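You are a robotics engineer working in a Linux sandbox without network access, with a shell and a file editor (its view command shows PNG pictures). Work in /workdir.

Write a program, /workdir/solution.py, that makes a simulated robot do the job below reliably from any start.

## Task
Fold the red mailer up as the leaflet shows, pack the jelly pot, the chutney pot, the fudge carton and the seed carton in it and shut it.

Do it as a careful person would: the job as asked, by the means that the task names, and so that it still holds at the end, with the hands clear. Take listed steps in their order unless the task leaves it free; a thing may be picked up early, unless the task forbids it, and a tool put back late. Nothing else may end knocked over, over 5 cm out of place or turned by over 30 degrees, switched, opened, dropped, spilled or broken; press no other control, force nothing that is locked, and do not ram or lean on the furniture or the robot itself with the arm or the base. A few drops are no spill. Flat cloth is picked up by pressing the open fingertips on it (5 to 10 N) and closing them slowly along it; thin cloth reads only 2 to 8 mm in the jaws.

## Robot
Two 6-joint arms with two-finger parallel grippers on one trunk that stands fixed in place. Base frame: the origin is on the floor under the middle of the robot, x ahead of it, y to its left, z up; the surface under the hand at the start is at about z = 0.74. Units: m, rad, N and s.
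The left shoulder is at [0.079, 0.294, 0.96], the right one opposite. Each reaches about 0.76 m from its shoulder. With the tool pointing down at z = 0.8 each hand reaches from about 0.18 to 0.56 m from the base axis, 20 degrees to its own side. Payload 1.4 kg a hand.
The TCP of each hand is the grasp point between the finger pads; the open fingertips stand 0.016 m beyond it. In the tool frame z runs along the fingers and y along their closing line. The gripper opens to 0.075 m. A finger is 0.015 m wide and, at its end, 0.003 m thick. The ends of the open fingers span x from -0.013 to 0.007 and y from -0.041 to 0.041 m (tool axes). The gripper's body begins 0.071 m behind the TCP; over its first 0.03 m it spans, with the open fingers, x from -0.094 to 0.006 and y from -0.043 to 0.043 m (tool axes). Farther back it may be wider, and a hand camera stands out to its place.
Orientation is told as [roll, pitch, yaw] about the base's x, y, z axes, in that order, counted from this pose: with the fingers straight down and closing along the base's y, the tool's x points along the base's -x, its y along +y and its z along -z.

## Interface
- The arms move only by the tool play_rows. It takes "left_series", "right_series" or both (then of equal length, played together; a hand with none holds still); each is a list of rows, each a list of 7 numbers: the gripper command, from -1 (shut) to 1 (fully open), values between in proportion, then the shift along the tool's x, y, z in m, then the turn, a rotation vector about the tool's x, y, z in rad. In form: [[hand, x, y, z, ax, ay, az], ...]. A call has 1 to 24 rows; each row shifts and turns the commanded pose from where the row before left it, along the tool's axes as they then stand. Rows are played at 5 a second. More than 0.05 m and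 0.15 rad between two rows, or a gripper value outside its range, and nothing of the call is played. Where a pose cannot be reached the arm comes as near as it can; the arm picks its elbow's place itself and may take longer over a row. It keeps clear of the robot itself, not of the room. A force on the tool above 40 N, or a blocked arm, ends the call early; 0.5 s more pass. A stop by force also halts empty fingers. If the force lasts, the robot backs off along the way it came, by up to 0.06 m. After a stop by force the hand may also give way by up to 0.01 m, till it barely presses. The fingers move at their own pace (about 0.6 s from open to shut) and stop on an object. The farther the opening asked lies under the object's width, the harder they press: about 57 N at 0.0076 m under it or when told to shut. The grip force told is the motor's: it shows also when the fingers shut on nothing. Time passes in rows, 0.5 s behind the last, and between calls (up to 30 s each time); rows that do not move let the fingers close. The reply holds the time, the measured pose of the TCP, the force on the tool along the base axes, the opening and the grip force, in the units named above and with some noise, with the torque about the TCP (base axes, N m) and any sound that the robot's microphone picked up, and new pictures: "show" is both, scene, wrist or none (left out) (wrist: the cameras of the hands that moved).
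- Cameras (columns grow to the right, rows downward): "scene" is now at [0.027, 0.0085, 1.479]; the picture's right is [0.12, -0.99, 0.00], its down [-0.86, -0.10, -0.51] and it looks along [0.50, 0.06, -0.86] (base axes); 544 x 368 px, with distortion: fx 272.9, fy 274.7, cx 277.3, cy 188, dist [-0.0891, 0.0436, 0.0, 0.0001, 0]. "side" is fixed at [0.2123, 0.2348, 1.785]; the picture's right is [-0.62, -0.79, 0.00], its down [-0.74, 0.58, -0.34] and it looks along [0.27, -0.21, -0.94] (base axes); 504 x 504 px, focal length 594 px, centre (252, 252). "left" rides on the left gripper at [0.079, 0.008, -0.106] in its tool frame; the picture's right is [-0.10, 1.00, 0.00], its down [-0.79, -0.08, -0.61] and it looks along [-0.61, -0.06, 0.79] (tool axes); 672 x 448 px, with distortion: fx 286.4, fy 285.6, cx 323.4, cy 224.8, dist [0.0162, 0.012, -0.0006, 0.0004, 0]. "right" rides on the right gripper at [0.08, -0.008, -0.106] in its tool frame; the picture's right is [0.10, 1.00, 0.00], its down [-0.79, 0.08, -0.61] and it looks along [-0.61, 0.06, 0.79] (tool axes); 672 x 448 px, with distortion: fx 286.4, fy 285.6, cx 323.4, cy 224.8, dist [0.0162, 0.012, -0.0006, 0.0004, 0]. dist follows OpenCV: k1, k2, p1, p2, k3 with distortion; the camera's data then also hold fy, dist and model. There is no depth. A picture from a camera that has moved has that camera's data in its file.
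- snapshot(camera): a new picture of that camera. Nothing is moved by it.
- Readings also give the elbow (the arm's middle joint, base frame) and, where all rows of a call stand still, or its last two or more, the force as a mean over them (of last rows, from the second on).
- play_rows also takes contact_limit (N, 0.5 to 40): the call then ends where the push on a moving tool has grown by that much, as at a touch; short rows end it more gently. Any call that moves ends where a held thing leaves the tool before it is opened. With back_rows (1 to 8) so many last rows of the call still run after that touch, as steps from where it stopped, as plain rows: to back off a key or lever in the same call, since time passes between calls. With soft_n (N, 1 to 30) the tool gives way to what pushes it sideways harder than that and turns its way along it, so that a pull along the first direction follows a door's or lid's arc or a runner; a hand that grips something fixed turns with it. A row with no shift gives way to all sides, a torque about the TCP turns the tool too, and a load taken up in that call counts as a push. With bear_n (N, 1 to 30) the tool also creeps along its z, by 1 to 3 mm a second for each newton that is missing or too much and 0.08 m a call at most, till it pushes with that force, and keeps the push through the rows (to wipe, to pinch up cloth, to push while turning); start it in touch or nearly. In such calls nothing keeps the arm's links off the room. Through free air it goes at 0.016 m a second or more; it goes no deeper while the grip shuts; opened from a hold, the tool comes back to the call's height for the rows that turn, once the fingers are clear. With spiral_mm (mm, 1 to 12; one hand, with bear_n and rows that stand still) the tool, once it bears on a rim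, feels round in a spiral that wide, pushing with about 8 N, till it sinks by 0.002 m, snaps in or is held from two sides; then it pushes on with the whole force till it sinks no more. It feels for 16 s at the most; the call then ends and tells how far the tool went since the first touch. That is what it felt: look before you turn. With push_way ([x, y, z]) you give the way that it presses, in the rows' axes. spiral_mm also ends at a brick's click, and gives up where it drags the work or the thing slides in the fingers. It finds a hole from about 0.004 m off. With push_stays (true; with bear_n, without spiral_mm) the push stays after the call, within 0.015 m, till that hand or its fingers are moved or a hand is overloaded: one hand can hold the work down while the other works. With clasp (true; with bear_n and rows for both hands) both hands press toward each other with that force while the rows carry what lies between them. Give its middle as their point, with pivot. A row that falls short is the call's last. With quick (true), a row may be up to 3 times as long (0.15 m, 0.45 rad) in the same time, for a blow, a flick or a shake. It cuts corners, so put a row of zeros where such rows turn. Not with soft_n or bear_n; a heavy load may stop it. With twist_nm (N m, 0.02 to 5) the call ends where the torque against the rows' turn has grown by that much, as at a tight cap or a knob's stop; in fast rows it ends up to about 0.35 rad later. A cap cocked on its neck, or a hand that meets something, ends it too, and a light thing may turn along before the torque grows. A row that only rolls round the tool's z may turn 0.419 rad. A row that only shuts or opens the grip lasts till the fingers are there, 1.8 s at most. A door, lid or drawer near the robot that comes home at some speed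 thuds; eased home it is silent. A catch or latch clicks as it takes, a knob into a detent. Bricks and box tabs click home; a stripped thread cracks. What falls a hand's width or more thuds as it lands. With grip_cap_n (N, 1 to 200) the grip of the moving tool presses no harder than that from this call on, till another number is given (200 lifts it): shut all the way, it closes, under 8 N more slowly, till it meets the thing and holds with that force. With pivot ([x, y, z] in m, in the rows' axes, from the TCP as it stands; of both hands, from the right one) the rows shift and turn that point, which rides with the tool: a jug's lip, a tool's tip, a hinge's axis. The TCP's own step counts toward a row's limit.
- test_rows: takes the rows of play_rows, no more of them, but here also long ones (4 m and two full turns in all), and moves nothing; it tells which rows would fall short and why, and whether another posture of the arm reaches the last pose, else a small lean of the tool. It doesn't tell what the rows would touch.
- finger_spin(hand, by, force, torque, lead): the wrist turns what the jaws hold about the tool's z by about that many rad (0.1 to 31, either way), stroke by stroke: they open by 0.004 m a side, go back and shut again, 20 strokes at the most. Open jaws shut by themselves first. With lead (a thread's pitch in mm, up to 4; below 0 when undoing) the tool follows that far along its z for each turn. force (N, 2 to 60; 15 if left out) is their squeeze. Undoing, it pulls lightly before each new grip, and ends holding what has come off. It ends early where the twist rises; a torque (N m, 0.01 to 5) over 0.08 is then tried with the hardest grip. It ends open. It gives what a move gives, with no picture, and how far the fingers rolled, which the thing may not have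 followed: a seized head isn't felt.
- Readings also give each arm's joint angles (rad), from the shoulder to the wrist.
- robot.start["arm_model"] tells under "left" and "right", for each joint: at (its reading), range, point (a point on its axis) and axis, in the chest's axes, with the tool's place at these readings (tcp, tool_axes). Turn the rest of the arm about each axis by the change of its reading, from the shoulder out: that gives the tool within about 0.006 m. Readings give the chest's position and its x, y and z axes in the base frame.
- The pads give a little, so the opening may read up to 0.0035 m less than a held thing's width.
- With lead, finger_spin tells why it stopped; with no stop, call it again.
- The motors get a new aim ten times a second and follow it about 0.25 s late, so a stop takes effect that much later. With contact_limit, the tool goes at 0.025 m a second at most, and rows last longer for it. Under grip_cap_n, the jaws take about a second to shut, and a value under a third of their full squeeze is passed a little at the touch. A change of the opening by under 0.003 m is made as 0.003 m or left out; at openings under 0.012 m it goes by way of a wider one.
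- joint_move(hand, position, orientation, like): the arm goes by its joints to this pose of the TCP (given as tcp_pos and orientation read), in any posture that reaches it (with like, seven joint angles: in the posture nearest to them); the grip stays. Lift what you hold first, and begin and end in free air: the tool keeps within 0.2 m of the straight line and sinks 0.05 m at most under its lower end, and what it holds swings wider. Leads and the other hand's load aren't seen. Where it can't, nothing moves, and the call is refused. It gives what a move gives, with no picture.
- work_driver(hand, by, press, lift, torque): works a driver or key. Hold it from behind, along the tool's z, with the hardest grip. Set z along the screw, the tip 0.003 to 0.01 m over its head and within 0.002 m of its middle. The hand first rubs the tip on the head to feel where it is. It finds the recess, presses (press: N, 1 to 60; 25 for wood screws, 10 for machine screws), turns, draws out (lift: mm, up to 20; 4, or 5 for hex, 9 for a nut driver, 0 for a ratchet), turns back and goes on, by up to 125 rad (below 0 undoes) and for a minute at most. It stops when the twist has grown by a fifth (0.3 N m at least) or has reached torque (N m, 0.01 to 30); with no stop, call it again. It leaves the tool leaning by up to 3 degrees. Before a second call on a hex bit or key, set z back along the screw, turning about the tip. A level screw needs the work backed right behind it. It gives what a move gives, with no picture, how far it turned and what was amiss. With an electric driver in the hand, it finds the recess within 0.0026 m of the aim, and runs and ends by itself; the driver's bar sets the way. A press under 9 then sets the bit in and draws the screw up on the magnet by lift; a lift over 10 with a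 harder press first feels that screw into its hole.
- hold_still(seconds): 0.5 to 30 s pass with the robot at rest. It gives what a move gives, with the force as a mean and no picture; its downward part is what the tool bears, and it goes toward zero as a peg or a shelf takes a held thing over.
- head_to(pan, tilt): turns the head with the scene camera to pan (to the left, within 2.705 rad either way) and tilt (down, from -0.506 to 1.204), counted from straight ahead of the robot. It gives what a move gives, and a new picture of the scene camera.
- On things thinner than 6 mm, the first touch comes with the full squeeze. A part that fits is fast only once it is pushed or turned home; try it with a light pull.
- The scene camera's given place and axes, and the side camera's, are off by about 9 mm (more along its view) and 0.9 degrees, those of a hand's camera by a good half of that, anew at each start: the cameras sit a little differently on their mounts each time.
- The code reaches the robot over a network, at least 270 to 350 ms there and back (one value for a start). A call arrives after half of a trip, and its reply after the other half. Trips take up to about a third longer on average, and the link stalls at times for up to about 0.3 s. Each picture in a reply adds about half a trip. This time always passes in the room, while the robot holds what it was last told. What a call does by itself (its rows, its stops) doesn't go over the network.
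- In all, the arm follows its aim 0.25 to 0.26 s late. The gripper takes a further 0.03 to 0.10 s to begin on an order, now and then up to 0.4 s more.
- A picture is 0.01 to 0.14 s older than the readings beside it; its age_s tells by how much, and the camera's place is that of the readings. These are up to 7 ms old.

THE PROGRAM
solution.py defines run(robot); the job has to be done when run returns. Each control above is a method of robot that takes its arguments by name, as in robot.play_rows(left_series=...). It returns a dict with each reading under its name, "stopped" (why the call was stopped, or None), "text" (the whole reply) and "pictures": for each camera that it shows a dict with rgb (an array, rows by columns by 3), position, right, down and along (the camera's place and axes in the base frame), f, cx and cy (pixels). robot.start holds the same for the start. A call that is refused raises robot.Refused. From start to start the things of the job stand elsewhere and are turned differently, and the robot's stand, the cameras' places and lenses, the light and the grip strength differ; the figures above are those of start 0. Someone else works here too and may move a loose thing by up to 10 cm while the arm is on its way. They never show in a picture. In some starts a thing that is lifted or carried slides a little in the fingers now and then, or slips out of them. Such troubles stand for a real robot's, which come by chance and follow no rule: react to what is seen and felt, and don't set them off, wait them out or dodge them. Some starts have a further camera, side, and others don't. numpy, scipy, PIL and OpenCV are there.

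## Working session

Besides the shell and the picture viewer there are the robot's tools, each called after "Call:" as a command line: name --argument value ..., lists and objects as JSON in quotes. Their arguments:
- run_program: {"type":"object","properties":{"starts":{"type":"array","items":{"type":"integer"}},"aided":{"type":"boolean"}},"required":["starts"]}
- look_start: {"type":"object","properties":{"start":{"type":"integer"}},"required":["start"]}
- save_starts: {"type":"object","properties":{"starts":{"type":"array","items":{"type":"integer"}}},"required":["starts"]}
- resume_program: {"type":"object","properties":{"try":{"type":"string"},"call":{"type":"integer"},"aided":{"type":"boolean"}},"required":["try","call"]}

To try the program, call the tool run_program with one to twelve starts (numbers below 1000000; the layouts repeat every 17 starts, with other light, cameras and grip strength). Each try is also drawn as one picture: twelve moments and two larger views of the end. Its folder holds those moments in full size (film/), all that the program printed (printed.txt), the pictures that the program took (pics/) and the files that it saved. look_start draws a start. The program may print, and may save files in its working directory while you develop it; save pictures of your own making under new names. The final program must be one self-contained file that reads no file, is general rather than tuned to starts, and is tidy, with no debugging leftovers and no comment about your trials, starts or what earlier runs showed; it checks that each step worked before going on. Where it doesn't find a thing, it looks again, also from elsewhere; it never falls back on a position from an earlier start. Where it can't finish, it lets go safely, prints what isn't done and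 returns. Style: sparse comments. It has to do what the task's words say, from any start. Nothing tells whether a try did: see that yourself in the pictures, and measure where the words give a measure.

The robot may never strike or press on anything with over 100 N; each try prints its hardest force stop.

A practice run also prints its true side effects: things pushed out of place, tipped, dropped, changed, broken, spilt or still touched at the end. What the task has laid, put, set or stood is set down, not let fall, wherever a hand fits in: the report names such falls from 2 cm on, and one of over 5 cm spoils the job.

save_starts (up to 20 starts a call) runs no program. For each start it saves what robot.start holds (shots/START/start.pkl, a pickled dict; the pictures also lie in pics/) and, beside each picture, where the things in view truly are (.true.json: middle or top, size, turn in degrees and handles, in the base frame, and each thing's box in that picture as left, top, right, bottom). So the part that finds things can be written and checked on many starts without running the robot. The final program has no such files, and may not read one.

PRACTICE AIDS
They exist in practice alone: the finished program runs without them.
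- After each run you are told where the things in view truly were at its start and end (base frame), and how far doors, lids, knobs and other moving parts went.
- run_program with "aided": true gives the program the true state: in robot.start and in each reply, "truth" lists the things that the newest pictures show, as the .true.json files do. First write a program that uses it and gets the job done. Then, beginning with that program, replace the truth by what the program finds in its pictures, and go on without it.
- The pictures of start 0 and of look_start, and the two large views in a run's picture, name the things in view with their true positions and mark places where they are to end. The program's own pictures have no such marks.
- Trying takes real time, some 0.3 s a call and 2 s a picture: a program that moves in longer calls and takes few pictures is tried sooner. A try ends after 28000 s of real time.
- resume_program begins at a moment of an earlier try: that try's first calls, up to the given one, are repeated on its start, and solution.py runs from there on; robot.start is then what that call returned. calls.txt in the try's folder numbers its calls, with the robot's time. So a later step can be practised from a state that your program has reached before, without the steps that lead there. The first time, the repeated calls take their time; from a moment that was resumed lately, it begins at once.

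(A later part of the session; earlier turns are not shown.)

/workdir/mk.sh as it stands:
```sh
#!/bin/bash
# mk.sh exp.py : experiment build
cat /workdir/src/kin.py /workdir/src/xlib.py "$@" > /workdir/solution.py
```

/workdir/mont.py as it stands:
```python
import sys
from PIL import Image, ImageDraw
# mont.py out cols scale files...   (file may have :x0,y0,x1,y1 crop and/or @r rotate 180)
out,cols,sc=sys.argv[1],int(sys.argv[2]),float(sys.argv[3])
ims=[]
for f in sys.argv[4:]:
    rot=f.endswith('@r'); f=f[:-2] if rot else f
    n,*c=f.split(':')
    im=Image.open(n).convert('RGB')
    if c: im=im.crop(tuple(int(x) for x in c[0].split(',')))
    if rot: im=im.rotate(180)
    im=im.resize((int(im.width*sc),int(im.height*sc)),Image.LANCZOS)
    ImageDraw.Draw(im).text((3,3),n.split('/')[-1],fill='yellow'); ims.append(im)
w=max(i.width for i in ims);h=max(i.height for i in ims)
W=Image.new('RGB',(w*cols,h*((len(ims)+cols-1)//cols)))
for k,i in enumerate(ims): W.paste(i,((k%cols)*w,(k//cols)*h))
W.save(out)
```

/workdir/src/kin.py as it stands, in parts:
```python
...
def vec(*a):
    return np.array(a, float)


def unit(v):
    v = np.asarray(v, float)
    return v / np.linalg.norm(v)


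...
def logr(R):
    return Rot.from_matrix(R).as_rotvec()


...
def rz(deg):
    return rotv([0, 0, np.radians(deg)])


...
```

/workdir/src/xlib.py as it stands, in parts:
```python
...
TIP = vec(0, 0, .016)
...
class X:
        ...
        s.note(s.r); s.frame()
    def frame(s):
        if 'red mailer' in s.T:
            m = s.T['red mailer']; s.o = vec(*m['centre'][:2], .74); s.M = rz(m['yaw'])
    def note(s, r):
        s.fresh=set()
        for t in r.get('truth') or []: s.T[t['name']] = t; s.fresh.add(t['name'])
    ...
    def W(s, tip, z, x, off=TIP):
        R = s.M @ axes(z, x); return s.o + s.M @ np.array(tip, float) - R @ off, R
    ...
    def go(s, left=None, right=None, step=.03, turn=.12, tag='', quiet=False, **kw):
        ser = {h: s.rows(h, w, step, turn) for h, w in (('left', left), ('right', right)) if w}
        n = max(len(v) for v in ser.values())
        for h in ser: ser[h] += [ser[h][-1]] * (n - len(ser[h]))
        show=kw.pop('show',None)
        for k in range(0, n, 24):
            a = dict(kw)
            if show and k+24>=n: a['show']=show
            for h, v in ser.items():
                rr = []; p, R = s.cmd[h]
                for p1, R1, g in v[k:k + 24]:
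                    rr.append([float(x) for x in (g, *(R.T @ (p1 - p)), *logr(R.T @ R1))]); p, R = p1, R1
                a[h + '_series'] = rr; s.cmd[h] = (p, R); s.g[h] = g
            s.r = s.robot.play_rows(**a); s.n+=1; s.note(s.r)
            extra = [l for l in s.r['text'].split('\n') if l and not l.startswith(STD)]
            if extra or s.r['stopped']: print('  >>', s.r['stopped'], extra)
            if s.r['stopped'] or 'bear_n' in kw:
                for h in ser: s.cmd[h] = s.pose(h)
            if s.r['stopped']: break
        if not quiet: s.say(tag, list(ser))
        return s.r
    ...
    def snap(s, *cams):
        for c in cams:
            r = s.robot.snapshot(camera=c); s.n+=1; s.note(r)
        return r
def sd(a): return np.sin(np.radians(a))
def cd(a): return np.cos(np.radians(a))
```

Call:
run_program --starts '[1]' --aided true

```text
start 1: the program ran to its end; ended at 124 s after 40 calls; force stops 0; side effects: gift mailer is still touched; picture: runs/005_start1/film.png
truly, at the start (base frame, m): red mailer middle [0.372, 0.095, 0.741], turned -82.0 degrees; jelly pot middle [0.335, 0.402, 0.756], turned 21.0 degrees; red mailer inside top [0.375, 0.096, 0.743], turned -82.0 degrees; chutney pot middle [0.583, 0.347, 0.756], turned 109.0 degrees; fudge carton middle [0.352, -0.206, 0.75], turned -67.0 degrees; seed carton middle [0.467, -0.273, 0.749], turned -97.0 degrees; red mailer right front ear middle [0.304, -0.042, 0.741], turned to -0.0 degrees (shut 90.0, open 0.0); red mailer right wall top middle [0.395, -0.068, 0.741], turned to 0.0 degrees (shut 90.0, open 0.0); red mailer right inner wall middle [0.4, -0.099, 0.741], turned to 0.0 degrees (shut 90.0, open 0.0); red mailer right outer wall middle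 [0.391, -0.036, 0.741], turned to -0.0 degrees (shut 90.0, open 0.0); red mailer right back ear middle [0.476, -0.017, 0.741], turned to 0.0 degrees (shut 90.0, open 0.0); red mailer front wall middle [0.285, 0.082, 0.741], turned to 0.0 degrees (shut 90.0, open 0.0); red mailer left wall top middle [0.348, 0.258, 0.741], turned to 0.0 degrees (shut 90.0, open 0.0); red mailer left outer wall middle [0.352, 0.226, 0.741], turned to -0.0 degrees (shut 90.0, open 0.0); red mailer left front ear middle [0.267, 0.207, 0.741], turned to -0.0 degrees (shut 90.0, open 0.0); red mailer left inner wall middle [0.343, 0.29, 0.741], turned to 0.0 degrees (shut 90.0, open 0.0)
truly, at the end (base frame, m): red mailer middle [0.372, 0.092, 0.741], turned -82.0 degrees; jelly pot middle [0.335, 0.402, 0.756], turned 21.0 degrees; red mailer inside top [0.376, 0.092, 0.743], turned -82.0 degrees; chutney pot middle [0.583, 0.347, 0.756], turned 109.0 degrees; fudge carton middle [0.352, -0.206, 0.75], turned -67.0 degrees; seed carton middle [0.467, -0.273, 0.749], turned -97.0 degrees; red mailer left back ear middle [0.44, 0.229, 0.742], turned to 0.0 degrees (shut 90.0, open 0.0); red mailer left outer wall middle [0.353, 0.223, 0.742], turned to 0.0 degrees (shut 90.0, open 0.0); red mailer left wall top middle [0.348, 0.255, 0.742], turned to -0.0 degrees (shut 90.0, open 0.0); red mailer front wall middle [0.286, 0.079, 0.742], turned to -0.0 degrees (shut 90.0, open 0.0); red mailer left inner wall middle [0.344, 0.286, 0.742], turned to -0.0 degrees (shut 90.0, open 0.0); red mailer right front ear middle [0.305, -0.046, 0.742], turned to -0.0 degrees (shut 90.0, open 0.0); red mailer back wall middle [0.46, 0.105, 0.741], turned to 0.0 degrees (shut 90.0, open 0.0); red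 mailer left lid wing middle [0.53, 0.23, 0.741], turned to 0.0 degrees (shut 90.0, open 0.0); red mailer left front ear middle [0.268, 0.204, 0.742], turned to 0.0 degrees (shut 90.0, open 0.0); red mailer right outer wall middle [0.392, -0.039, 0.742], turned to -0.0 degrees (shut 90.0, open 0.0)
truly, parts that move: red mailer right front ear turns from 90 (shut) to 0 (open) degrees: -0 at the start, -0 to -0 on the way, -0 at the end; red mailer right wall top turns from 90 (shut) to 0 (open) degrees: 0 at the start, 0 to 0 on the way, 0 at the end; red mailer right inner wall turns from 90 (shut) to 0 (open) degrees: 0 at the start, 0 to 0 on the way, -0 at the end; red mailer right outer wall turns from 90 (shut) to 0 (open) degrees: -0 at the start, -0 to -0 on the way, -0 at the end; red mailer right back ear turns from 90 (shut) to 0 (open) degrees: 0 at the start, 0 to 0 on the way, 0 at the end; red mailer front wall turns from 90 (shut) to 0 (open) degrees: 0 at the start, 0 to 0 on the way, -0 at the end; red mailer left wall top turns from 90 (shut) to 0 (open) degrees: 0 at the start, 0 to 0 on the way, -0 at the end; red mailer left outer wall turns from 90 (shut) to 0 (open) degrees: -0 at the start, -0 to -0 on the way, 0 at the end
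dy; short by 0.003 m and 0.0 rad)"]
#11 back r: tip[  48.3 -113.2   73.8] e[-1.6 11.6 48.4] F[-2.1  0.3 -1.3] gap0.0 | M[ 1. -0.  1.] y-82.0 t0 | 
#12  r: tip[  48.4 -113.4   73.7] e[-1.5 11.5 48.3] F[-1.9  1.2 -0.8] gap0.0 | M[ 1. -0.  1.] y-82.0 t0 | 
#14 to90 r: tip[ 51.8 -48.8  98. ] e[ 1.8 10.1 51.4] F[ 3.5 -2.8 -0.4] gap0.0 | M[ 1. -0.  1.] y-82.0 t0 | 
#15  r: tip[ 51.7 -48.8  98.2] e[ 1.7 10.1 51.6] F[ 1.4 -1.1  0.1] gap0.0 | M[ 2. -0.  1.] y-82.0 t0 | 
#16 back r: tip[  49.6 -112.9   72.6] e[-0.4 12.  47.3] F[-3.4  1.5 -2.3] gap0.0 | M[ 2. -0.  1.] y-82.0 t0 | 
#17  r: tip[  49.7 -113.1   72.6] e[-0.3 11.8 47.3] F[-2.8  1.4 -1.6] gap0.0 | M[ 2. -0.  1.] y-82.0 t0 | 
#19 to110 r: tip[ 50.2 -33.2  99.2] e[ 0.2 10.2 55.4] F[ 3.4 -2.8 -0.2] gap0.0 | M[ 2. -0.  1.] y-82.0 t0 | 
#20  r: tip[ 50.2 -33.   99.3] e[ 0.2 10.4 55.5] F[ 2.7 -2.6  0.2] gap0.0 | M[ 2. -0.  1.] y-82.0 t0 | 
#21 back r: tip[  48.9 -112.9   73. ] e[-1.1 12.  47.6] F[ 0.2  1.3 -0.2] gap0.0 | M[ 2. -0.  1.] y-82.0 t0 | 
#22  r: tip[  49.1 -113.    73.1] e[-0.9 11.8 47.7] F[-1.8  1.1 -0.9] gap0.0 | M[ 2. -0.  1.] y-82.0 t0 | 
#24 to130 r: tip[ 50.4 -18.8  90.9] e[ 0.4 11.1 54.9] F[ 6.  -6.8 -1. ] gap0.0 | M[ 2. -0.  2.] y-82.0 t0 | 
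#25  r: tip[ 50.2 -18.6  91.1] e[ 0.3 11.3 55.1] F[ 3.4 -3.8 -0.4] gap0.0 | M[ 2. -0.  1.] y-82.0 t0 | 
#26 back r: tip[  48.5 -112.6   73.1] e[-1.5 12.2 47.7] F[-2.7  2.1 -0.7] gap0.0 | M[ 2. -0.  1.] y-82.0 t0 | 
#27  r: tip[  48.5 -112.6   73.2] e[-1.5 12.2 47.8] F[-2.6  1.2 -1.3] gap0.0 | M[ 2. -0.  1.] y-82.0 t0 | 
#29 to150 r: tip[49.5 -8.9 80.5] e[-0.4 10.9 56.5] F[ 1.1 -1.3  1.1] gap0.0 | M[ 2. -0.  1.] y-82.0 t0 | 
#30  r: tip[49.6 -8.9 80.5] e[-0.3 10.9 56.5] F[ 2.7 -3.3  0.2] gap0.0 | M[ 2. -0.  1.] y-82.0 t0 | 
#31 back r: tip[  48.5 -113.2   73.7] e[-1.5 11.7 48.4] F[-3.1  1.2 -1.8] gap0.0 | M[ 3. -0.  1.] y-82.0 t0 | 
#32  r: tip[  48.6 -113.2   73.7] e[-1.4 11.7 48.4] F[-2.8  1.4 -1.4] gap0.0 | M[ 3. -0.  1.] y-82.0 t0 | 
#34 to170 r: tip[50.6 -4.1 65.2] e[ 0.6 10.5 55.9] F[ 4.  -5.1  1.4] gap0.0 | M[ 3. -0.  1.] y-82.0 t0 | 
#35  r: tip[50.8 -3.9 65.4] e[ 0.7 10.7 56.1] F[ 3.  -4.   0.7] gap0.0 | M[ 3. -0.  1.] y-82.0 t0 | 
#36 back r: tip[  49.3 -112.9   72.1] e[-0.7 12.  46.8] F[-3.1  0.6 -1.9] gap0.0 | M[ 3. -0.  1.] y-82.0 t0 | 
#37  r: tip[  49.4 -112.9   72.1] e[-0.6 12.  46.8] F[-2.9  1.3 -1.5] gap0.0 | M[ 3. -0.  1.] y-82.0 t0 | 
#39  r: tip[ 51.9 -91.3  67.3] e[ 1.9 11.1 54.1] F[ 1.7 -1.   0.8] gap0.0 | M[ 3. -0.  1.] y-82.0 t0 |
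```

```bash
cd /workdir; head -20 runs/005_start1/printed.txt | cut -c1-400
```

```text
#3  l: tip[-89.3  44.4  -1.8] e[ 0.5  4.2 14. ] F[-2.9 -2.   7.2] gap0.0 | M[ 1. -0.  1.] y-82.0 t0 | 
  >> None ["right hand out of reach, approached as far as the arm can: row 16 (row 16: the arm would meet the robot's body; short by 0.023 m and 0.0 rad)"]
#5  r: tip[  48.1 -128.4   51.2] e[-1.7  0.6 54.6] F[-1.5  1.   1.2] gap0.0 | M[ 1. -0.  1.] y-82.0 t0 | 
#6  r: tip[  48.7 -103.7   51.2] e[-1.1  0.2 52.6] F[ 3.6 -2.   0.6] gap0.0 | M[ 1. -0.  1.] y-82.0 t0 | 
#7  r: tip[  53.4 -106.1   64. ] e[ 3.2 -2.  42.5] F[ 0.4 -0.1 -2. ] gap0.0 | M[ 1. -0.  1.] y-82.0 t0 | 
#8  r: tip[ 51.8 -91.7  79. ] e[ 1.7 -0.7 45.8] F[-5.5  2.7 -3.2] gap0.0 | M[ 1. -0.  1.] y-82.0 t0 | 
#9 to60 r: tip[ 53.  -84.2  82.1] e[ 2.9 -2.6 41.8] F[-0.   0.4 -1.2] gap0.0 | M[ 1. -0.  1.] y-82.0 t0 | 
#10  r: tip[ 51.6 -83.5  84.4] e[ 1.6 -1.9 44. ] F[ 0.8 -0.5 -1.4] gap0.0 | M[ 1. -0.  1.] y-82.0 t0 | 
  >> None ["right hand out of reach, approached as far as the arm can: row 6 (row 6: the arm would meet the robot's body; short by 0.003 m and 0.0 rad)"]
#11 back r: tip[  48.3 -113.2   73.8] e[-1.6 11.6 48.4] F[-2.1  0.3 -1.3] gap0.0 | M[ 1. -0.  1.] y-82.0 t0 | 
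#12  r: tip[  48.4 -113.4   73.7] e[-1.5 11.5 48.3] F[-1.9  1.2 -0.8] gap0.0 | M[ 1. -0.  1.] y-82.0 t0 | 
#14 to90 r: tip[ 51.8 -48.8  98. ] e[ 1.8 10.1 51.4] F[ 3.5 -2.8 -0.4] gap0.0 | M[ 1. -0.  1.] y-82.0 t0 | 
#15  r: tip[ 51.7 -48.8  98.2] e[ 1.7 10.1 51.6] F[ 1.4 -1.1  0.1] gap0.0 | M[ 2. -0.  1.] y-82.0 t0 | 
#16 back r: tip[  49.6 -112.9   72.6] e[-0.4 12.  47.3] F[-3.4  1.5 -2.3] gap0.0 | M[ 2. -0.  1.] y-82.0 t0 | 
#17  r: tip[  49.7 -113.1   72.6] e[-0.3 11.8 47.3] F[-2.8  1.4 -1.6] gap0.0 | M[ 2. -0.  1.] y-82.0 t0 | 
#19 to110 r: tip[ 50.2 -33.2  99.2] e[ 0.2 10.2 55.4] F[ 3.4 -2.8 -0.2] gap0.0 | M[ 2. -0.  1.] y-82.0 t0 | 
#20  r: tip[ 50.2 -33.   99.3] e[ 0.2 10.4 55.5] F[ 2.7 -2.6  0.2] gap0.0 | M[ 2. -0.  1.] y-82.0 t0 | 
#21 back r: tip[  48.9 -112.9   73. ] e[-1.1 12.  47.6] F[ 0.2  1.3 -0.2] gap0.0 | M[ 2. -0.  1.] y-82.0 t0 | 
#22  r: tip[  49.1 -113.    73.1] e[-0.9 11.8 47.7] F[-1.8  1.1 -0.9] gap0.0 | M[ 2. -0.  1.] y-82.0 t0 | 
#24 to130 r: tip[ 50.4 -18.8  90.9] e[ 0.4 11.1 54.9] F[ 6.  -6.8 -1. ] gap0.0 | M[ 2. -0.  2.] y-82.0 t0 | 
```

```bash
cd /workdir; cat > exp/e4.py <<'E'
import re,pickle
def run(robot):
    x=X(robot); x.o=vec(0,0,.74); x.M=np.eye(3); W=x.W
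    x.go(left=[W((.3,.45,.2),(0,0,-1),(-1,0,0))],right=[W((.4,-.2,.1),(0,0,-1),(-1,0,0))],quiet=True)
    data=[]
    def test(h,way,tag):
        p,R=x.cmd[h]; rr=[]
        for p1,R1 in way:
            rr.append([float(v) for v in (x.g[h],*(R.T@(p1-p)),*logr(R.T@R1))]); p,R=p1,R1
        t=robot.test_rows(**{h+'_series':rr})['text']
        m=re.search(r'row (\d+): ([^;]*); short by ([\d.]+) m and ([\d.]+)',t)
        if m and int(m[1])==len(way):
            d=unit(way[-1][0]-way[-2][0]); p=way[-1][0]-d*float(m[3]); R=way[-1][1]
            print(tag,np.round(p+R@TIP,3),m[2][-22:],m[4]); data.append((tag,h,p,R,m[2],x.cmd['left'],x.g.copy()))
        else: print(tag,t[:150])
    x.go(right=[(*x.cmd['right'],-1)],quiet=True)
    for name,xx in (('camback',(-1,0,0)),('camright',(0,-1,0))):
        for tilt in (0,15,30,50):
            for z in (0,.06):
                Z=(sd(tilt),0,-cd(tilt))
                test('right',[W((.45,-.05,z),Z,xx),W((.1,-.05,z),Z,xx)],f'{name} t{tilt} z{z}')
    x.go(left=[(*W((.38,.05,.1),(0,0,-1),(-1,0,0)),-1)],quiet=True)
    for tl in (0,20,40):
      for nl,xl in (('camback',(-1,0,0)),('camout',(0,1,0))):
        x.go(right=[W((.38,-.25,.1),(0,0,-1),(-1,0,0))],left=[W((.38,.0,.1),(0,-sd(tl),-cd(tl)),xl)],quiet=True)
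        Z=(0,sd(tl),-cd(tl)); xx=(xl[0],-xl[1],0)
        test('right',[W((.38,-.25,.1),Z,xx),W((.38,.05,.1),Z,xx)],f'hands {nl} t{tl}')
    pickle.dump(data,open('coll.pkl','wb'))
E
./mk.sh exp/e4.py
```

```text
(no output)
```

Call:
run_program --starts '[1]'

```text
start 1: the program ran to its end; ended at 36 s after 31 calls; force stops 0; side effects: none; picture: runs/006_start1/film.png
truly, at the start (base frame, m): red mailer middle [0.372, 0.095, 0.741], turned -82.0 degrees; jelly pot middle [0.335, 0.402, 0.756], turned 21.0 degrees; red mailer inside top [0.375, 0.096, 0.743], turned -82.0 degrees; chutney pot middle [0.583, 0.347, 0.756], turned 109.0 degrees; fudge carton middle [0.352, -0.206, 0.75], turned -67.0 degrees; seed carton middle [0.467, -0.273, 0.749], turned -97.0 degrees; red mailer right front ear middle [0.304, -0.042, 0.741], turned to -0.0 degrees (shut 90.0, open 0.0); red mailer right wall top middle [0.395, -0.068, 0.741], turned to 0.0 degrees (shut 90.0, open 0.0); red mailer right inner wall middle [0.4, -0.099, 0.741], turned to 0.0 degrees (shut 90.0, open 0.0); red mailer right outer wall middle [0.391, -0.036, 0.741], turned to -0.0 degrees (shut 90.0, open 0.0); red mailer right back ear middle [0.476, -0.017, 0.741], turned to 0.0 degrees (shut 90.0, open 0.0); red mailer front wall middle [0.285, 0.082, 0.741], turned to 0.0 degrees (shut 90.0, open 0.0); red mailer left wall top middle [0.348, 0.258, 0.741], turned to 0.0 degrees (shut 90.0, open 0.0); red mailer left outer wall middle [0.352, 0.226, 0.741], turned to -0.0 degrees (shut 90.0, open 0.0); red mailer left front ear middle [0.267, 0.207, 0.741], turned to -0.0 degrees (shut 90.0, open 0.0); red mailer left inner wall middle [0.343, 0.29, 0.741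], turned to 0.0 degrees (shut 90.0, open 0.0)
truly, at the end (base frame, m): red mailer middle [0.372, 0.095, 0.741], turned -82.0 degrees; jelly pot middle [0.335, 0.402, 0.756], turned 21.0 degrees; red mailer inside top [0.375, 0.096, 0.743], turned -82.0 degrees; chutney pot middle [0.583, 0.347, 0.756], turned 109.0 degrees; fudge carton middle [0.352, -0.206, 0.75], turned -67.0 degrees; seed carton middle [0.467, -0.273, 0.749], turned -97.0 degrees; red mailer right outer wall middle [0.391, -0.036, 0.741], turned to -0.0 degrees (shut 90.0, open 0.0); red mailer right wall top middle [0.395, -0.068, 0.741], turned to 0.0 degrees (shut 90.0, open 0.0); red mailer right front ear middle [0.304, -0.042, 0.741], turned to -0.0 degrees (shut 90.0, open 0.0); red mailer right back ear middle [0.476, -0.017, 0.741], turned to 0.0 degrees (shut 90.0, open 0.0); red mailer front wall middle [0.285, 0.082, 0.741], turned to 0.0 degrees (shut 90.0, open 0.0); red mailer right inner wall middle [0.4, -0.099, 0.741], turned to 0.0 degrees (shut 90.0, open 0.0); red mailer back wall middle [0.459, 0.108, 0.741], turned to -0.0 degrees (shut 90.0, open 0.0); red mailer right lid wing middle [0.562, 0.009, 0.741], turned to 0.0 degrees (shut 90.0, open 0.0); red mailer lid middle [0.544, 0.121, 0.741], turned to -0.0 degrees (shut 90.0, open 0.0); red mailer left outer wall middle [0.352, 0.226, 0.741], turned to -0.0 degrees (shut 90.0, open 0.0)
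truly, parts that move: red mailer right front ear turns from 90 (shut) to 0 (open) degrees: -0 at the start, -0 to -0 on the way, -0 at the end; red mailer right wall top turns from 90 (shut) to 0 (open) degrees: 0 at the start, 0 to 0 on the way, 0 at the end; red mailer right inner wall turns from 90 (shut) to 0 (open) degrees: 0 at the start, 0 to 0 on the way, 0 at the end; red mailer right outer wall turns from 90 (shut) to 0 (open) degrees: -0 at the start, -0 to -0 on the way, -0 at the end; red mailer right back ear turns from 90 (shut) to 0 (open) degrees: 0 at the start, 0 to 0 on the way, 0 at the end; red mailer front wall turns from 90 (shut) to 0 (open) degrees: 0 at the start, 0 to 0 on the way, 0 at the end; red mailer left wall top turns from 90 (shut) to 0 (open) degrees: 0 at the start, 0 to 0 on the way, 0 at the end; red mailer left outer wall turns from 90 (shut) to 0 (open) degrees: -0 at the start, -0 to -0 on the way, -0 at the end
camback t0 z0 [ 0.172 -0.05   0.74 ]  meet the robot's body 0.0
camback t0 z0.06 [ 0.172 -0.05   0.8  ]  meet the robot's body 0.0
camback t15 z0 [ 0.299 -0.05   0.74 ]  meet the robot's body 0.0
camback t15 z0.06 [ 0.188 -0.05   0.8  ]  meet the robot's body 0.0
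camback t30 z0 [ 0.325 -0.05   0.74 ]  meet the robot's body 0.0
camback t30 z0.06 [ 0.205 -0.05   0.8  ]  meet the robot's body 0.0
camback t50 z0 [ 0.306 -0.05   0.74 ]  meet the robot's body 0.0
camback t50 z0.06 [ 0.335 -0.05   0.8  ]  meet the robot's body 0.0
camright t0 z0 [ 0.206 -0.05   0.74 ]  meet the robot's body 0.0
camright t0 z0.06 [ 0.18 -0.05  0.8 ]  meet the robot's body 0.0
camright t15 z0 [ 0.23 -0.05  0.74]  meet the robot's body 0.0
camright t15 z0.06 [ 0.2  -0.05  0.8 ]  meet the robot's body 0.0
camright t30 z0 [ 0.261 -0.05   0.74 ]  meet the robot's body 0.0
camright t30 z0.06 [ 0.245 -0.05   0.8  ]  meet the robot's body 0.0
camright t50 z0 [ 0.338 -0.05   0.74 ]  meet the robot's body 0.0
camright t50 z0.06 [ 0.272 -0.05   0.8  ]  meet the robot's body 0.0
hands camback t0 [ 0.38  -0.138  0.84 ] uld meet the other arm 0.0
hands camout t0 [ 0.38  -0.225  0.84 ] uld meet the other arm 0.0
hands camback t20 [ 0.38  -0.023  0.84 ] uld meet the other arm 0.0
hands camout t20 [ 0.38  -0.103  0.84 ] uld meet the other arm 0.0
hands camback t40 every row is in reach
hands camout t40 [0.38  0.018 0.84 ] uld meet the other arm 0.0
```

```bash
cd /workdir
sed -i "s/if s.r\['stopped'\] or 'bear_n' in kw:/short='out of reach' in s.r['text']\n            if s.r['stopped'] or 'bear_n' in kw or short:/; s/if s.r\['stopped'\]: break/if s.r['stopped'] or short: break/" src/xlib.py
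cat > exp/e3.py <<'E'
def run(robot):
    x=X(robot); W=x.W
    x.go(left=[W((-.25,0,.2),(0,0,-1),(0,-1,0))],right=[W((.3,0,.15),(0,0,-1),(0,-1,0))],show='scene',quiet=True)
    Z,Xx=(0,0,-1),(0,-1,0)
    x.go(left=[W((0,0.03,.1),Z,Xx),W((0,0.03,.025),Z,Xx)],quiet=True)
    x.go(left=[W((0,0.03,-.012),Z,Xx)],step=.008)
    x.o=vec(.42,.07,.74); x.M=rz(-90)
    x.go(left=[W((0,0.03,-.012),Z,Xx)],step=.008,turn=.03)
    x.go(left=[W((0,0.03,.08),Z,Xx)],show='wrist'); x.frame(); print(x.o)
    Z,Xx=(sd(30),0,-cd(30)),(0,-1,0)
    x.go(left=[(*W((-.09,0.04,.1),Z,Xx),-1),W((-.09,0.04,.025),Z,Xx)],quiet=True)
    x.go(left=[W((-.09,0.04,-.016),Z,Xx)],step=.008)
    def P(th,r,tilt,u=.05,dz=0): return W((u,-.059-r*cd(th),.0015+r*sd(th)+dz),(0,sd(tilt),-cd(tilt)),(1,0,0))
    x.go(right=[(*P(0,.07,15,dz=.1),-1),P(0,.07,15,dz=.02)],quiet=True)
    x.go(right=[P(0,.07,15,dz=-.005)],step=.005)
    x.go(right=[P(0,.045,15,dz=-.003)],step=.005)
    x.go(right=[P(0,.045,15,dz=.02)],step=.005,show='both')
    x.go(right=[P(30,.045,25,dz=.005),P(45,.045,30)],step=.005,show='both')
    for th in (60,90,110,130,150,170):
        x.go(right=[P(t,.045,max(0,min(30,130-t))) for t in range(40,th+1,10)],step=.01,tag=f'to{th}',quiet=True)
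        x.go(right=[x.cmd['right']]*3,show='wrist',tag=f'to{th}')
        x.go(right=[P(t,.045,max(0,min(30,130-t))) for t in range(th,39,-10)]+[P(20,.06,30)],step=.01,quiet=True)
        x.go(right=[x.cmd['right']]*10,show='wrist',tag='back')
        x.go(right=[P(15,.045,30)],step=.01,quiet=True)
    robot.hold_still(seconds=20)
    x.go(right=[x.cmd['right']]*10,show='both')
E
./mk.sh exp/e3.py
```

```text
(no output)
```

Call:
run_program --starts '[1]' --aided true

```text
start 1: the program ran to its end; ended at 130 s after 44 calls; force stops 0; side effects: gift mailer is still touched; picture: runs/007_start1/film.png
truly, at the start (base frame, m): red mailer middle [0.372, 0.095, 0.741], turned -82.0 degrees; jelly pot middle [0.335, 0.402, 0.756], turned 21.0 degrees; red mailer inside top [0.375, 0.096, 0.743], turned -82.0 degrees; chutney pot middle [0.583, 0.347, 0.756], turned 109.0 degrees; fudge carton middle [0.352, -0.206, 0.75], turned -67.0 degrees; seed carton middle [0.467, -0.273, 0.749], turned -97.0 degrees; red mailer right front ear middle [0.304, -0.042, 0.741], turned to -0.0 degrees (shut 90.0, open 0.0); red mailer right wall top middle [0.395, -0.068, 0.741], turned to 0.0 degrees (shut 90.0, open 0.0); red mailer right inner wall middle [0.4, -0.099, 0.741], turned to 0.0 degrees (shut 90.0, open 0.0); red mailer right outer wall middle [0.391, -0.036, 0.741], turned to -0.0 degrees (shut 90.0, open 0.0); red mailer right back ear middle [0.476, -0.017, 0.741], turned to 0.0 degrees (shut 90.0, open 0.0); red mailer front wall middle [0.285, 0.082, 0.741], turned to 0.0 degrees (shut 90.0, open 0.0); red mailer left wall top middle [0.348, 0.258, 0.741], turned to 0.0 degrees (shut 90.0, open 0.0); red mailer left outer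 wall middle [0.352, 0.226, 0.741], turned to -0.0 degrees (shut 90.0, open 0.0); red mailer left front ear middle [0.267, 0.207, 0.741], turned to -0.0 degrees (shut 90.0, open 0.0); red mailer left inner wall middle [0.343, 0.29, 0.741], turned to 0.0 degrees (shut 90.0, open 0.0)
truly, at the end (base frame, m): red mailer middle [0.397, 0.081, 0.741], turned -79.0 degrees; jelly pot middle [0.335, 0.402, 0.756], turned 21.0 degrees; red mailer inside top [0.401, 0.082, 0.743], turned -79.0 degrees; chutney pot middle [0.583, 0.347, 0.756], turned 109.0 degrees; fudge carton middle [0.352, -0.206, 0.75], turned -67.0 degrees; seed carton middle [0.467, -0.273, 0.749], turned -97.0 degrees; red mailer left back ear middle [0.46, 0.221, 0.742], turned to 0.0 degrees (shut 90.0, open 0.0); red mailer front wall middle [0.311, 0.065, 0.742], turned to -0.0 degrees (shut 90.0, open 0.0); red mailer left outer wall middle [0.373, 0.211, 0.742], turned to 0.0 degrees (shut 90.0, open 0.0); red mailer left wall top middle [0.367, 0.243, 0.742], turned to -0.0 degrees (shut 90.0, open 0.0); red mailer right front ear middle [0.335, -0.059, 0.742], turned to -0.0 degrees (shut 90.0, open 0.0); red mailer left inner wall middle [0.361, 0.274, 0.742], turned to -0.0 degrees (shut 90.0, open 0.0); red mailer back wall middle [0.484, 0.097, 0.741], turned to 0.0 degrees (shut 90.0, open 0.0); red mailer left lid wing middle [0.549, 0.225, 0.742], turned to 0.0 degrees (shut 90.0, open 0.0); red mailer left front ear middle [0.289, 0.189, 0.742], turned to 0.0 degrees (shut 90.0, open 0.0); red mailer right outer wall middle [0.422, -0.049, 0.742], turned to 0.0 degrees (shut 90.0, open 0.0)
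truly, parts that move: red mailer right front ear turns from 90 (shut) to 0 (open) degrees: -0 at the start, -0 to -0 on the way, -0 at the end; red mailer right wall top turns from 90 (shut) to 0 (open) degrees: 0 at the start, 0 to 0 on the way, -0 at the end; red mailer right inner wall turns from 90 (shut) to 0 (open) degrees: 0 at the start, 0 to 0 on the way, -0 at the end; red mailer right outer wall turns from 90 (shut) to 0 (open) degrees: -0 at the start, -0 to 0.1 on the way, 0 at the end; red mailer right back ear turns from 90 (shut) to 0 (open) degrees: 0 at the start, 0 to 0.2 on the way, 0.2 at the end; red mailer front wall turns from 90 (shut) to 0 (open) degrees: 0 at the start, 0 to 0 on the way, -0 at the end; red mailer left wall top turns from 90 (shut) to 0 (open) degrees: 0 at the start, 0 to 0 on the way, -0 at the end; red mailer left outer wall turns from 90 (shut) to 0 (open) degrees: -0 at the start, -0 to -0 on the way, 0 at the end
#3  l: tip[ 3.9 32.5  3.2] e[ 3.6  2.3 15.2] F[-1.2 -0.6  5.8] gap75.1 | M[0. 0. 1.] y-82.0 t0 | 
#4  l: tip[-7.1 16.2  2.9] e[ -6.9 -13.   14.9] F[-6.  -9.2  5.4] gap75.1 | M[-17. -32.   1.] y-83.0 t0 | 
#5  l: tip[-0.7 29.2 72.5] e[-0.7 -0.6 -7.5] F[-0.2 -0.4 -1.4] gap75.1 | M[-17. -31.   2.] y-83.0 t0 | 
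[0.389 0.087 0.74 ]
#7  l: tip[-87.6  43.6  -1.4] e[ 2.2  3.4 14.4] F[-1.9 -2.1  6.7] gap0.0 | M[2. 1. 1.] y-83.0 t0 | 
#9  r: tip[  46.  -129.     2.6] e[-3.8 -0.1  6. ] F[-0.8 -0.6  2.7] gap0.0 | M[2. 1. 1.] y-83.0 t0 | 
#10  r: tip[  48.7 -115.7    2.4] e[ -1.2 -11.3   3.9] F[ 2.  -4.8  4.4] gap0.0 | M[3. 4. 1.] y-82.0 t0 | 
#11  r: tip[  51.4 -108.3   15.2] e[ 1.3 -4.  -6.3] F[ 1.  -1.2 -1.3] gap0.0 | M[6. 7. 1.] y-79.0 t0 | 
#12  r: tip[ 52.  -91.8  27.6] e[ 1.9 -0.7 -5.6] F[-3.   2.5 -1.8] gap0.0 | M[6. 7. 1.] y-79.0 t0 | 
#14 to60 r: tip[ 52.9 -84.7  32.4] e[ 2.7 -3.  -8. ] F[-0.  -0.3 -2.2] gap0.0 | M[6. 7. 1.] y-79.0 t0 | 
#16 back r: tip[  51.4 -116.1   18.6] e[ 1.3 -0.5 -3.3] F[-1.9  1.2 -0.7] gap0.0 | M[6. 7. 1.] y-79.0 t0 | 
#19 to90 r: tip[ 49.8 -59.3  46.1] e[-0.2 -0.4 -0.5] F[ 1.3 -1.2 -0.1] gap0.0 | M[6. 7. 1.] y-79.0 t0 | 
#21 back r: tip[  50.4 -115.7   19.5] e[ 0.3 -0.2 -2.4] F[-1.9  1.3 -0.8] gap0.0 | M[6. 7. 1.] y-79.0 t0 | 
#24 to110 r: tip[ 48.8 -44.   45.9] e[-1.1 -0.5  2.1] F[ 1.9 -1.9  0.6] gap0.0 | M[6. 7. 1.] y-79.0 t0 | 
#26 back r: tip[  50.3 -115.7   19. ] e[ 0.3 -0.2 -2.9] F[-1.7  1.4 -0.6] gap0.0 | M[6. 7. 1.] y-79.0 t0 | 
#29 to130 r: tip[ 47.8 -28.7  39.4] e[-2.1  1.2  3.4] F[ 2.6 -3.3  0.3] gap0.0 | M[6. 7. 1.] y-79.0 t0 | 
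#31 back r: tip[  51.5 -114.7   18.8] e[ 1.5  0.9 -3.1] F[-2.   1.3 -1. ] gap0.0 | M[6. 7. 1.] y-79.0 t0 | 
#34 to150 r: tip[ 48.8 -19.4  27.6] e[-1.1  0.5  3.6] F[ 3.6 -4.5  0.7] gap0.0 | M[6. 7. 1.] y-79.0 t0 | 
#36 back r: tip[  49.2 -113.4   19.6] e[-0.8  2.1 -2.4] F[-1.1  1.1 -0.2] gap0.0 | M[7. 7. 1.] y-79.0 t0 | 
#39 to170 r: tip[ 49.3 -14.5  12.9] e[-0.8  0.1  3.6] F[ 3.5 -4.4  1.1] gap0.0 | M[7. 7. 1.] y-79.0 t0 | 
#41 back r: tip[  49.4 -114.2   19. ] e[-0.6  1.4 -2.9] F[-1.4  1.  -0.1] gap0.0 | M[7. 7. 1.] y-79.0 t0 | 
#43  r: tip[  50.1 -102.8   14.7] e[ 0.2 -0.3  1.6] F[ 1.6 -1.2  1.2] gap0.0 | M[7. 7. 1.] y-79.0 t0 |
```

```bash
cd /workdir; cat > exp/e5.py <<'E'
def run(robot):
    x=X(robot); W=x.W
    x.go(left=[W((-.25,0,.2),(0,0,-1),(0,-1,0))],right=[W((.3,0,.15),(0,0,-1),(0,-1,0))],show='scene',quiet=True)
    Z,Xx=(0,0,-1),(0,-1,0)
    x.go(left=[W((0,0.03,.1),Z,Xx),W((0,0.03,.025),Z,Xx)],quiet=True)
    for dz,dv in ((-.004,.04),(-.008,-.04),(-.016,.05),(-.03,-.06),(-.006,.04)):
        x.frame()
        x.go(left=[W((0,0.03,.02),Z,Xx)],quiet=True)
        x.go(left=[W((0,0.03,dz),Z,Xx)],step=.008,tag=f'press{dz}')
        x.go(left=[W((0,0.03+dv/2,dz),Z,Xx)],step=.005)
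        x.go(left=[W((0,0.03+dv,dz),Z,Xx)],step=.005)
        x.go(left=[W((0,0.03+dv,.03),Z,Xx)],show='wrist',quiet=True)
    x.frame(); print(x.o)
    Z,Xx=(sd(30),0,-cd(30)),(0,-1,0)
    x.go(left=[(*W((0,0.04,.1),Z,Xx),-1),W((0,0.04,.025),Z,Xx)],quiet=True)
    x.go(left=[W((0,0.04,-.02),Z,Xx)],step=.008)
    def P(th,r,tilt,u=.025,dz=0): return W((u,-.059-r*cd(th),.0015+r*sd(th)+dz),(0,sd(tilt),-cd(tilt)),(1,0,0))
    x.go(right=[(*P(0,.07,15,dz=.1),-1),P(0,.07,15,dz=.02)],quiet=True)
    x.go(right=[P(0,.07,15,dz=-.005)],step=.005)
    x.go(right=[P(0,.045,15,dz=-.003)],step=.005)
    x.go(right=[P(0,.045,15,dz=.02)],step=.005,show='both')
    x.go(right=[P(30,.045,25,dz=.005),P(45,.045,30)],step=.005,show='both')
E
./mk.sh exp/e5.py
```

```text
(no output)
```

Call:
run_program --starts '[1]' --aided true

```text
start 1: the program ran to its end; ended at 63 s after 34 calls; force stops 0; side effects: gift mailer is still touched; picture: runs/008_start1/film.png
truly, at the start (base frame, m): red mailer middle [0.372, 0.095, 0.741], turned -82.0 degrees; jelly pot middle [0.335, 0.402, 0.756], turned 21.0 degrees; red mailer inside top [0.375, 0.096, 0.743], turned -82.0 degrees; chutney pot middle [0.583, 0.347, 0.756], turned 109.0 degrees; fudge carton middle [0.352, -0.206, 0.75], turned -67.0 degrees; seed carton middle [0.467, -0.273, 0.749], turned -97.0 degrees; red mailer right front ear middle [0.304, -0.042, 0.741], turned to -0.0 degrees (shut 90.0, open 0.0); red mailer right wall top middle [0.395, -0.068, 0.741], turned to 0.0 degrees (shut 90.0, open 0.0); red mailer right inner wall middle [0.4, -0.099, 0.741], turned to 0.0 degrees (shut 90.0, open 0.0); red mailer right outer wall middle [0.391, -0.036, 0.741], turned to -0.0 degrees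 (shut 90.0, open 0.0); red mailer right back ear middle [0.476, -0.017, 0.741], turned to 0.0 degrees (shut 90.0, open 0.0); red mailer front wall middle [0.285, 0.082, 0.741], turned to 0.0 degrees (shut 90.0, open 0.0); red mailer left wall top middle [0.348, 0.258, 0.741], turned to 0.0 degrees (shut 90.0, open 0.0); red mailer left outer wall middle [0.352, 0.226, 0.741], turned to -0.0 degrees (shut 90.0, open 0.0); red mailer left front ear middle [0.267, 0.207, 0.741], turned to -0.0 degrees (shut 90.0, open 0.0); red mailer left inner wall middle [0.343, 0.29, 0.741], turned to 0.0 degrees (shut 90.0, open 0.0)
truly, at the end (base frame, m): red mailer middle [0.396, 0.1, 0.742], turned -84.0 degrees; jelly pot middle [0.335, 0.402, 0.756], turned 21.0 degrees; red mailer inside top [0.4, 0.1, 0.743], turned -84.0 degrees; chutney pot middle [0.583, 0.347, 0.756], turned 109.0 degrees; fudge carton middle [0.352, -0.206, 0.75], turned -67.0 degrees; seed carton middle [0.467, -0.273, 0.749], turned -97.0 degrees; red mailer front wall middle [0.309, 0.091, 0.742], turned to -0.0 degrees (shut 90.0, open 0.0); red mailer back wall middle [0.484, 0.109, 0.741], turned to 0.0 degrees (shut 90.0, open 0.0); red mailer right front ear middle [0.323, -0.034, 0.742], turned to 0.0 degrees (shut 90.0, open 0.0); red mailer left back ear middle [0.469, 0.234, 0.742], turned to 0.0 degrees (shut 90.0, open 0.0); red mailer left outer wall middle [0.382, 0.232, 0.742], turned to 0.0 degrees (shut 90.0, open 0.0); red mailer lid middle [0.57, 0.118, 0.742], turned to 0.0 degrees (shut 90.0, open 0.0); red mailer right back ear middle [0.495, -0.016, 0.742], turned to 0.1 degrees (shut 90.0, open 0.0); red mailer right outer wall middle [0.41, -0.032, 0.742], turned to 0.0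 degrees (shut 90.0, open 0.0); red mailer left front ear middle [0.297, 0.216, 0.742], turned to 0.0 degrees (shut 90.0, open 0.0); red mailer left wall top middle [0.379, 0.264, 0.742], turned to -0.0 degrees (shut 90.0, open 0.0)
truly, parts that move: red mailer right front ear turns from 90 (shut) to 0 (open) degrees: -0 at the start, -0 to -0 on the way, 0 at the end; red mailer right wall top turns from 90 (shut) to 0 (open) degrees: 0 at the start, 0 to 0 on the way, 0 at the end; red mailer right inner wall turns from 90 (shut) to 0 (open) degrees: 0 at the start, 0 to 0 on the way, 0 at the end; red mailer right outer wall turns from 90 (shut) to 0 (open) degrees: -0 at the start, -0 to -0 on the way, 0 at the end; red mailer right back ear turns from 90 (shut) to 0 (open) degrees: 0 at the start, 0 to 0.1 on the way, 0.1 at the end; red mailer front wall turns from 90 (shut) to 0 (open) degrees: 0 at the start, 0 to 0 on the way, -0 at the end; red mailer left wall top turns from 90 (shut) to 0 (open) degrees: 0 at the start, 0 to 0 on the way, -0 at the end; red mailer left outer wall turns from 90 (shut) to 0 (open) degrees: -0 at the start, -0 to -0 on the way, 0 at the end
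#4 press-0.004 l: tip[ 4.1 31.4  3.6] e[3.9 1.3 7.6] F[ 0.1 -0.8  3.5] gap75.1 | M[0. 0. 1.] y-82.0 t0 | 
#5  l: tip[ 1.6 42.9  3.2] e[ 1.6 -6.8  7.2] F[-2.1 -4.6  2. ] gap75.1 | M[-2.  3.  1.] y-82.0 t0 | 
#6  l: tip[ 1.4 64.3  3.6] e[ 1.4 -5.5  7.6] F[-2.8 -4.6  3.2] gap75.1 | M[-3. 12.  2.] y-83.0 t0 | 
#9 press-0.008 l: tip[ 3.  35.6  3.2] e[ 2.7  5.3 11.2] F[-1.1 -1.8  6.4] gap75.1 | M[0. 0. 1.] y-83.0 t0 | 
#10  l: tip[ 4.3 33.6  4.2] e[ 4.  22.5 12.2] F[0.4 5.9 5. ] gap75.1 | M[0. 0. 1.] y-83.0 t0 | 
#11  l: tip[ 6.5 18.5  4.6] e[ 6.1 27.  12.5] F[2.4 6.4 5.3] gap75.1 | M[  3. -11.   1.] y-83.0 t0 | 
#14 press-0.016 l: tip[ 2.8 33.9  2.6] e[ 2.7  3.6 18.6] F[ 0.8 -0.3  8.3] gap75.1 | M[0. 0. 1.] y-83.0 t0 | 
#15  l: tip[ 1.1 35.4  2.2] e[  1.2 -18.7  18.2] F[-0.5 -7.4  7.5] gap74.7 | M[0. 0. 1.] y-83.0 t0 | 
#16  l: tip[-0.2 56.9  2.3] e[ -0.  -21.9  18.2] F[-2.9 -6.1  7.1] gap75.1 | M[-2. 15.  2.] y-83.0 t0 | 
#19 press-0.03 l: tip[ 2.8 34.5  2.1] e[ 2.6  4.3 32.1] F[-2.3 -4.1 13.8] gap75.1 | M[0. 0. 1.] y-84.0 t0 | 
#20  l: tip[ 4.4 33.2  3.3] e[ 4.  31.6 33.2] F[-0.2  5.6 15.3] gap75.1 | M[0. 0. 1.] y-84.0 t0 | 
#21  l: tip[ 5.  30.9  4.1] e[ 4.7 57.7 33.8] F[-2.3  7.6 14.8] gap75.1 | M[0. 0. 1.] y-84.0 t0 | 
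#24 press-0.006 l: tip[ 2.8 33.   3.3] e[2.7 2.8 9.3] F[ 0.3 -0.2  2.9] gap75.1 | M[0. 0. 1.] y-83.0 t0 | 
#25  l: tip[ 1.6 41.5  3.4] e[ 1.6 -8.1  9.4] F[-3.2 -7.   2.9] gap75.1 | M[-1.  3.  2.] y-83.0 t0 | 
#26  l: tip[ 1.5 60.4  3.3] e[ 1.5 -9.1  9.3] F[-2.6 -6.7  2.3] gap75.1 | M[-2. 13.  2.] y-85.0 t0 | 
[0.392 0.103 0.74 ]
#29  l: tip[ 3.5 42.5 -1.1] e[ 3.1  2.5 18.6] F[-2.2 -4.2  8.3] gap0.0 | M[1. 1. 1.] y-85.0 t0 | 
#31  r: tip[  20.4 -128.4    3.2] e[-4.4  0.6  6.7] F[-0.7 -0.9  2.8] gap0.0 | M[1. 1. 1.] y-85.0 t0 | 
#32  r: tip[  22.3 -118.7    2.9] e[ -2.7 -14.2   4.5] F[ 5.2 -6.1  3.1] gap0.0 | M[1. 1. 1.] y-85.0 t0 | 
#33  r: tip[  27.2 -110.3   12.7] e[ 2.1 -6.  -8.8] F[-1.   0.6 -1.8] gap0.0 | M[3. 4. 2.] y-84.0 t0 | 
#34  r: tip[ 26.6 -91.2  27.3] e[ 1.5 -0.2 -5.9] F[-0.8  0.4 -1. ] gap0.0 | M[3. 4. 2.] y-84.0 t0 |
```

```bash
cd /workdir; python3 - <<'E'
s=open('src/xlib.py').read()
s=s.replace("s.r = s.robot.play_rows(**a); s.n+=1; s.note(s.r)","s.r = s.robot.play_rows(**a); s.n+=1; s.note(s.r); s.log(s.r)")
s=s.replace("r = s.robot.snapshot(camera=c); s.n+=1; s.note(r)","r = s.robot.snapshot(camera=c); s.n+=1; s.note(r); s.log(r)")
s=s.replace("    def frame(s):","""    def log(s,r):
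        import pickle
        with open('log.pkl','ab') as f: pickle.dump(dict(n=s.n,cmd=dict(s.cmd),g=dict(s.g),r={k:v for k,v in r.items() if k!='text'},last={k:v for k,v in s.r.items() if k not in('text','pictures','truth')}),f)
    def frame(s):""")
open('src/xlib.py','w').write(s)
E
cat > exp/e3.py <<'E'
def run(robot):
    x=X(robot); W=x.W
    x.go(left=[W((-.25,0,.2),(0,0,-1),(0,-1,0))],right=[W((.3,0,.15),(0,0,-1),(0,-1,0))],show='scene',quiet=True)
    Z,Xx=(0,0,-1),(0,-1,0)
    x.go(left=[W((0,0.03,.1),Z,Xx),W((0,0.03,.025),Z,Xx)],quiet=True,show='wrist')
    x.go(left=[W((0,0.03,-.016),Z,Xx)],step=.008)
    x.go(left=[W((0,0.11,-.016),Z,Xx)],step=.008,show='wrist')
    x.go(left=[W((0,0.09,.08),Z,Xx)],show='wrist'); x.frame(); print(x.o)
    Z,Xx=(sd(30),0,-cd(30)),(0,-1,0)
    x.go(left=[(*W((0,0.05,.1),Z,Xx),-1),W((0,0.05,.025),Z,Xx)],quiet=True,show='wrist')
    x.go(left=[W((0,0.05,-.025),Z,Xx)],step=.008,show='wrist')
    def P(th,r,tilt,u=.025,dz=0): return W((u,-.059-r*cd(th),.0015+r*sd(th)+dz),(0,sd(tilt),-cd(tilt)),(1,0,0))
    x.go(right=[(*P(0,.07,15,dz=.1),-1),P(0,.07,15,dz=.02)],quiet=True,show='wrist')
    x.go(right=[P(0,.07,15,dz=-.005)],step=.005)
    x.go(right=[P(0,.04,15,dz=-.003)],step=.005,show='wrist')
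    x.go(right=[P(0,.025,15,dz=-.003)],step=.005,show='wrist')
    x.go(right=[P(0,.025,15,dz=.02)],step=.005,show='both')
    x.go(right=[P(45,.035,25,dz=.005),P(50,.04,30)],step=.005,show='both')
    for th in (60,90,110,130,150,170):
        x.go(right=[P(t,.04,max(0,min(30,130-t))) for t in range(40,th+1,10)],step=.01,tag=f'to{th}',quiet=True)
        x.go(right=[x.cmd['right']]*3,show='wrist',tag=f'to{th}')
        x.go(right=[P(t,.04,max(0,min(30,130-t))) for t in range(th,39,-10)]+[P(20,.05,30)],step=.01,quiet=True)
        x.go(right=[x.cmd['right']]*10,show='wrist',tag='back')
        x.go(right=[P(15,.04,30)],step=.01,quiet=True)
    robot.hold_still(seconds=20)
    x.go(right=[x.cmd['right']]*10,show='both')
E
./mk.sh exp/e3.py
```

```text
(no output)
```

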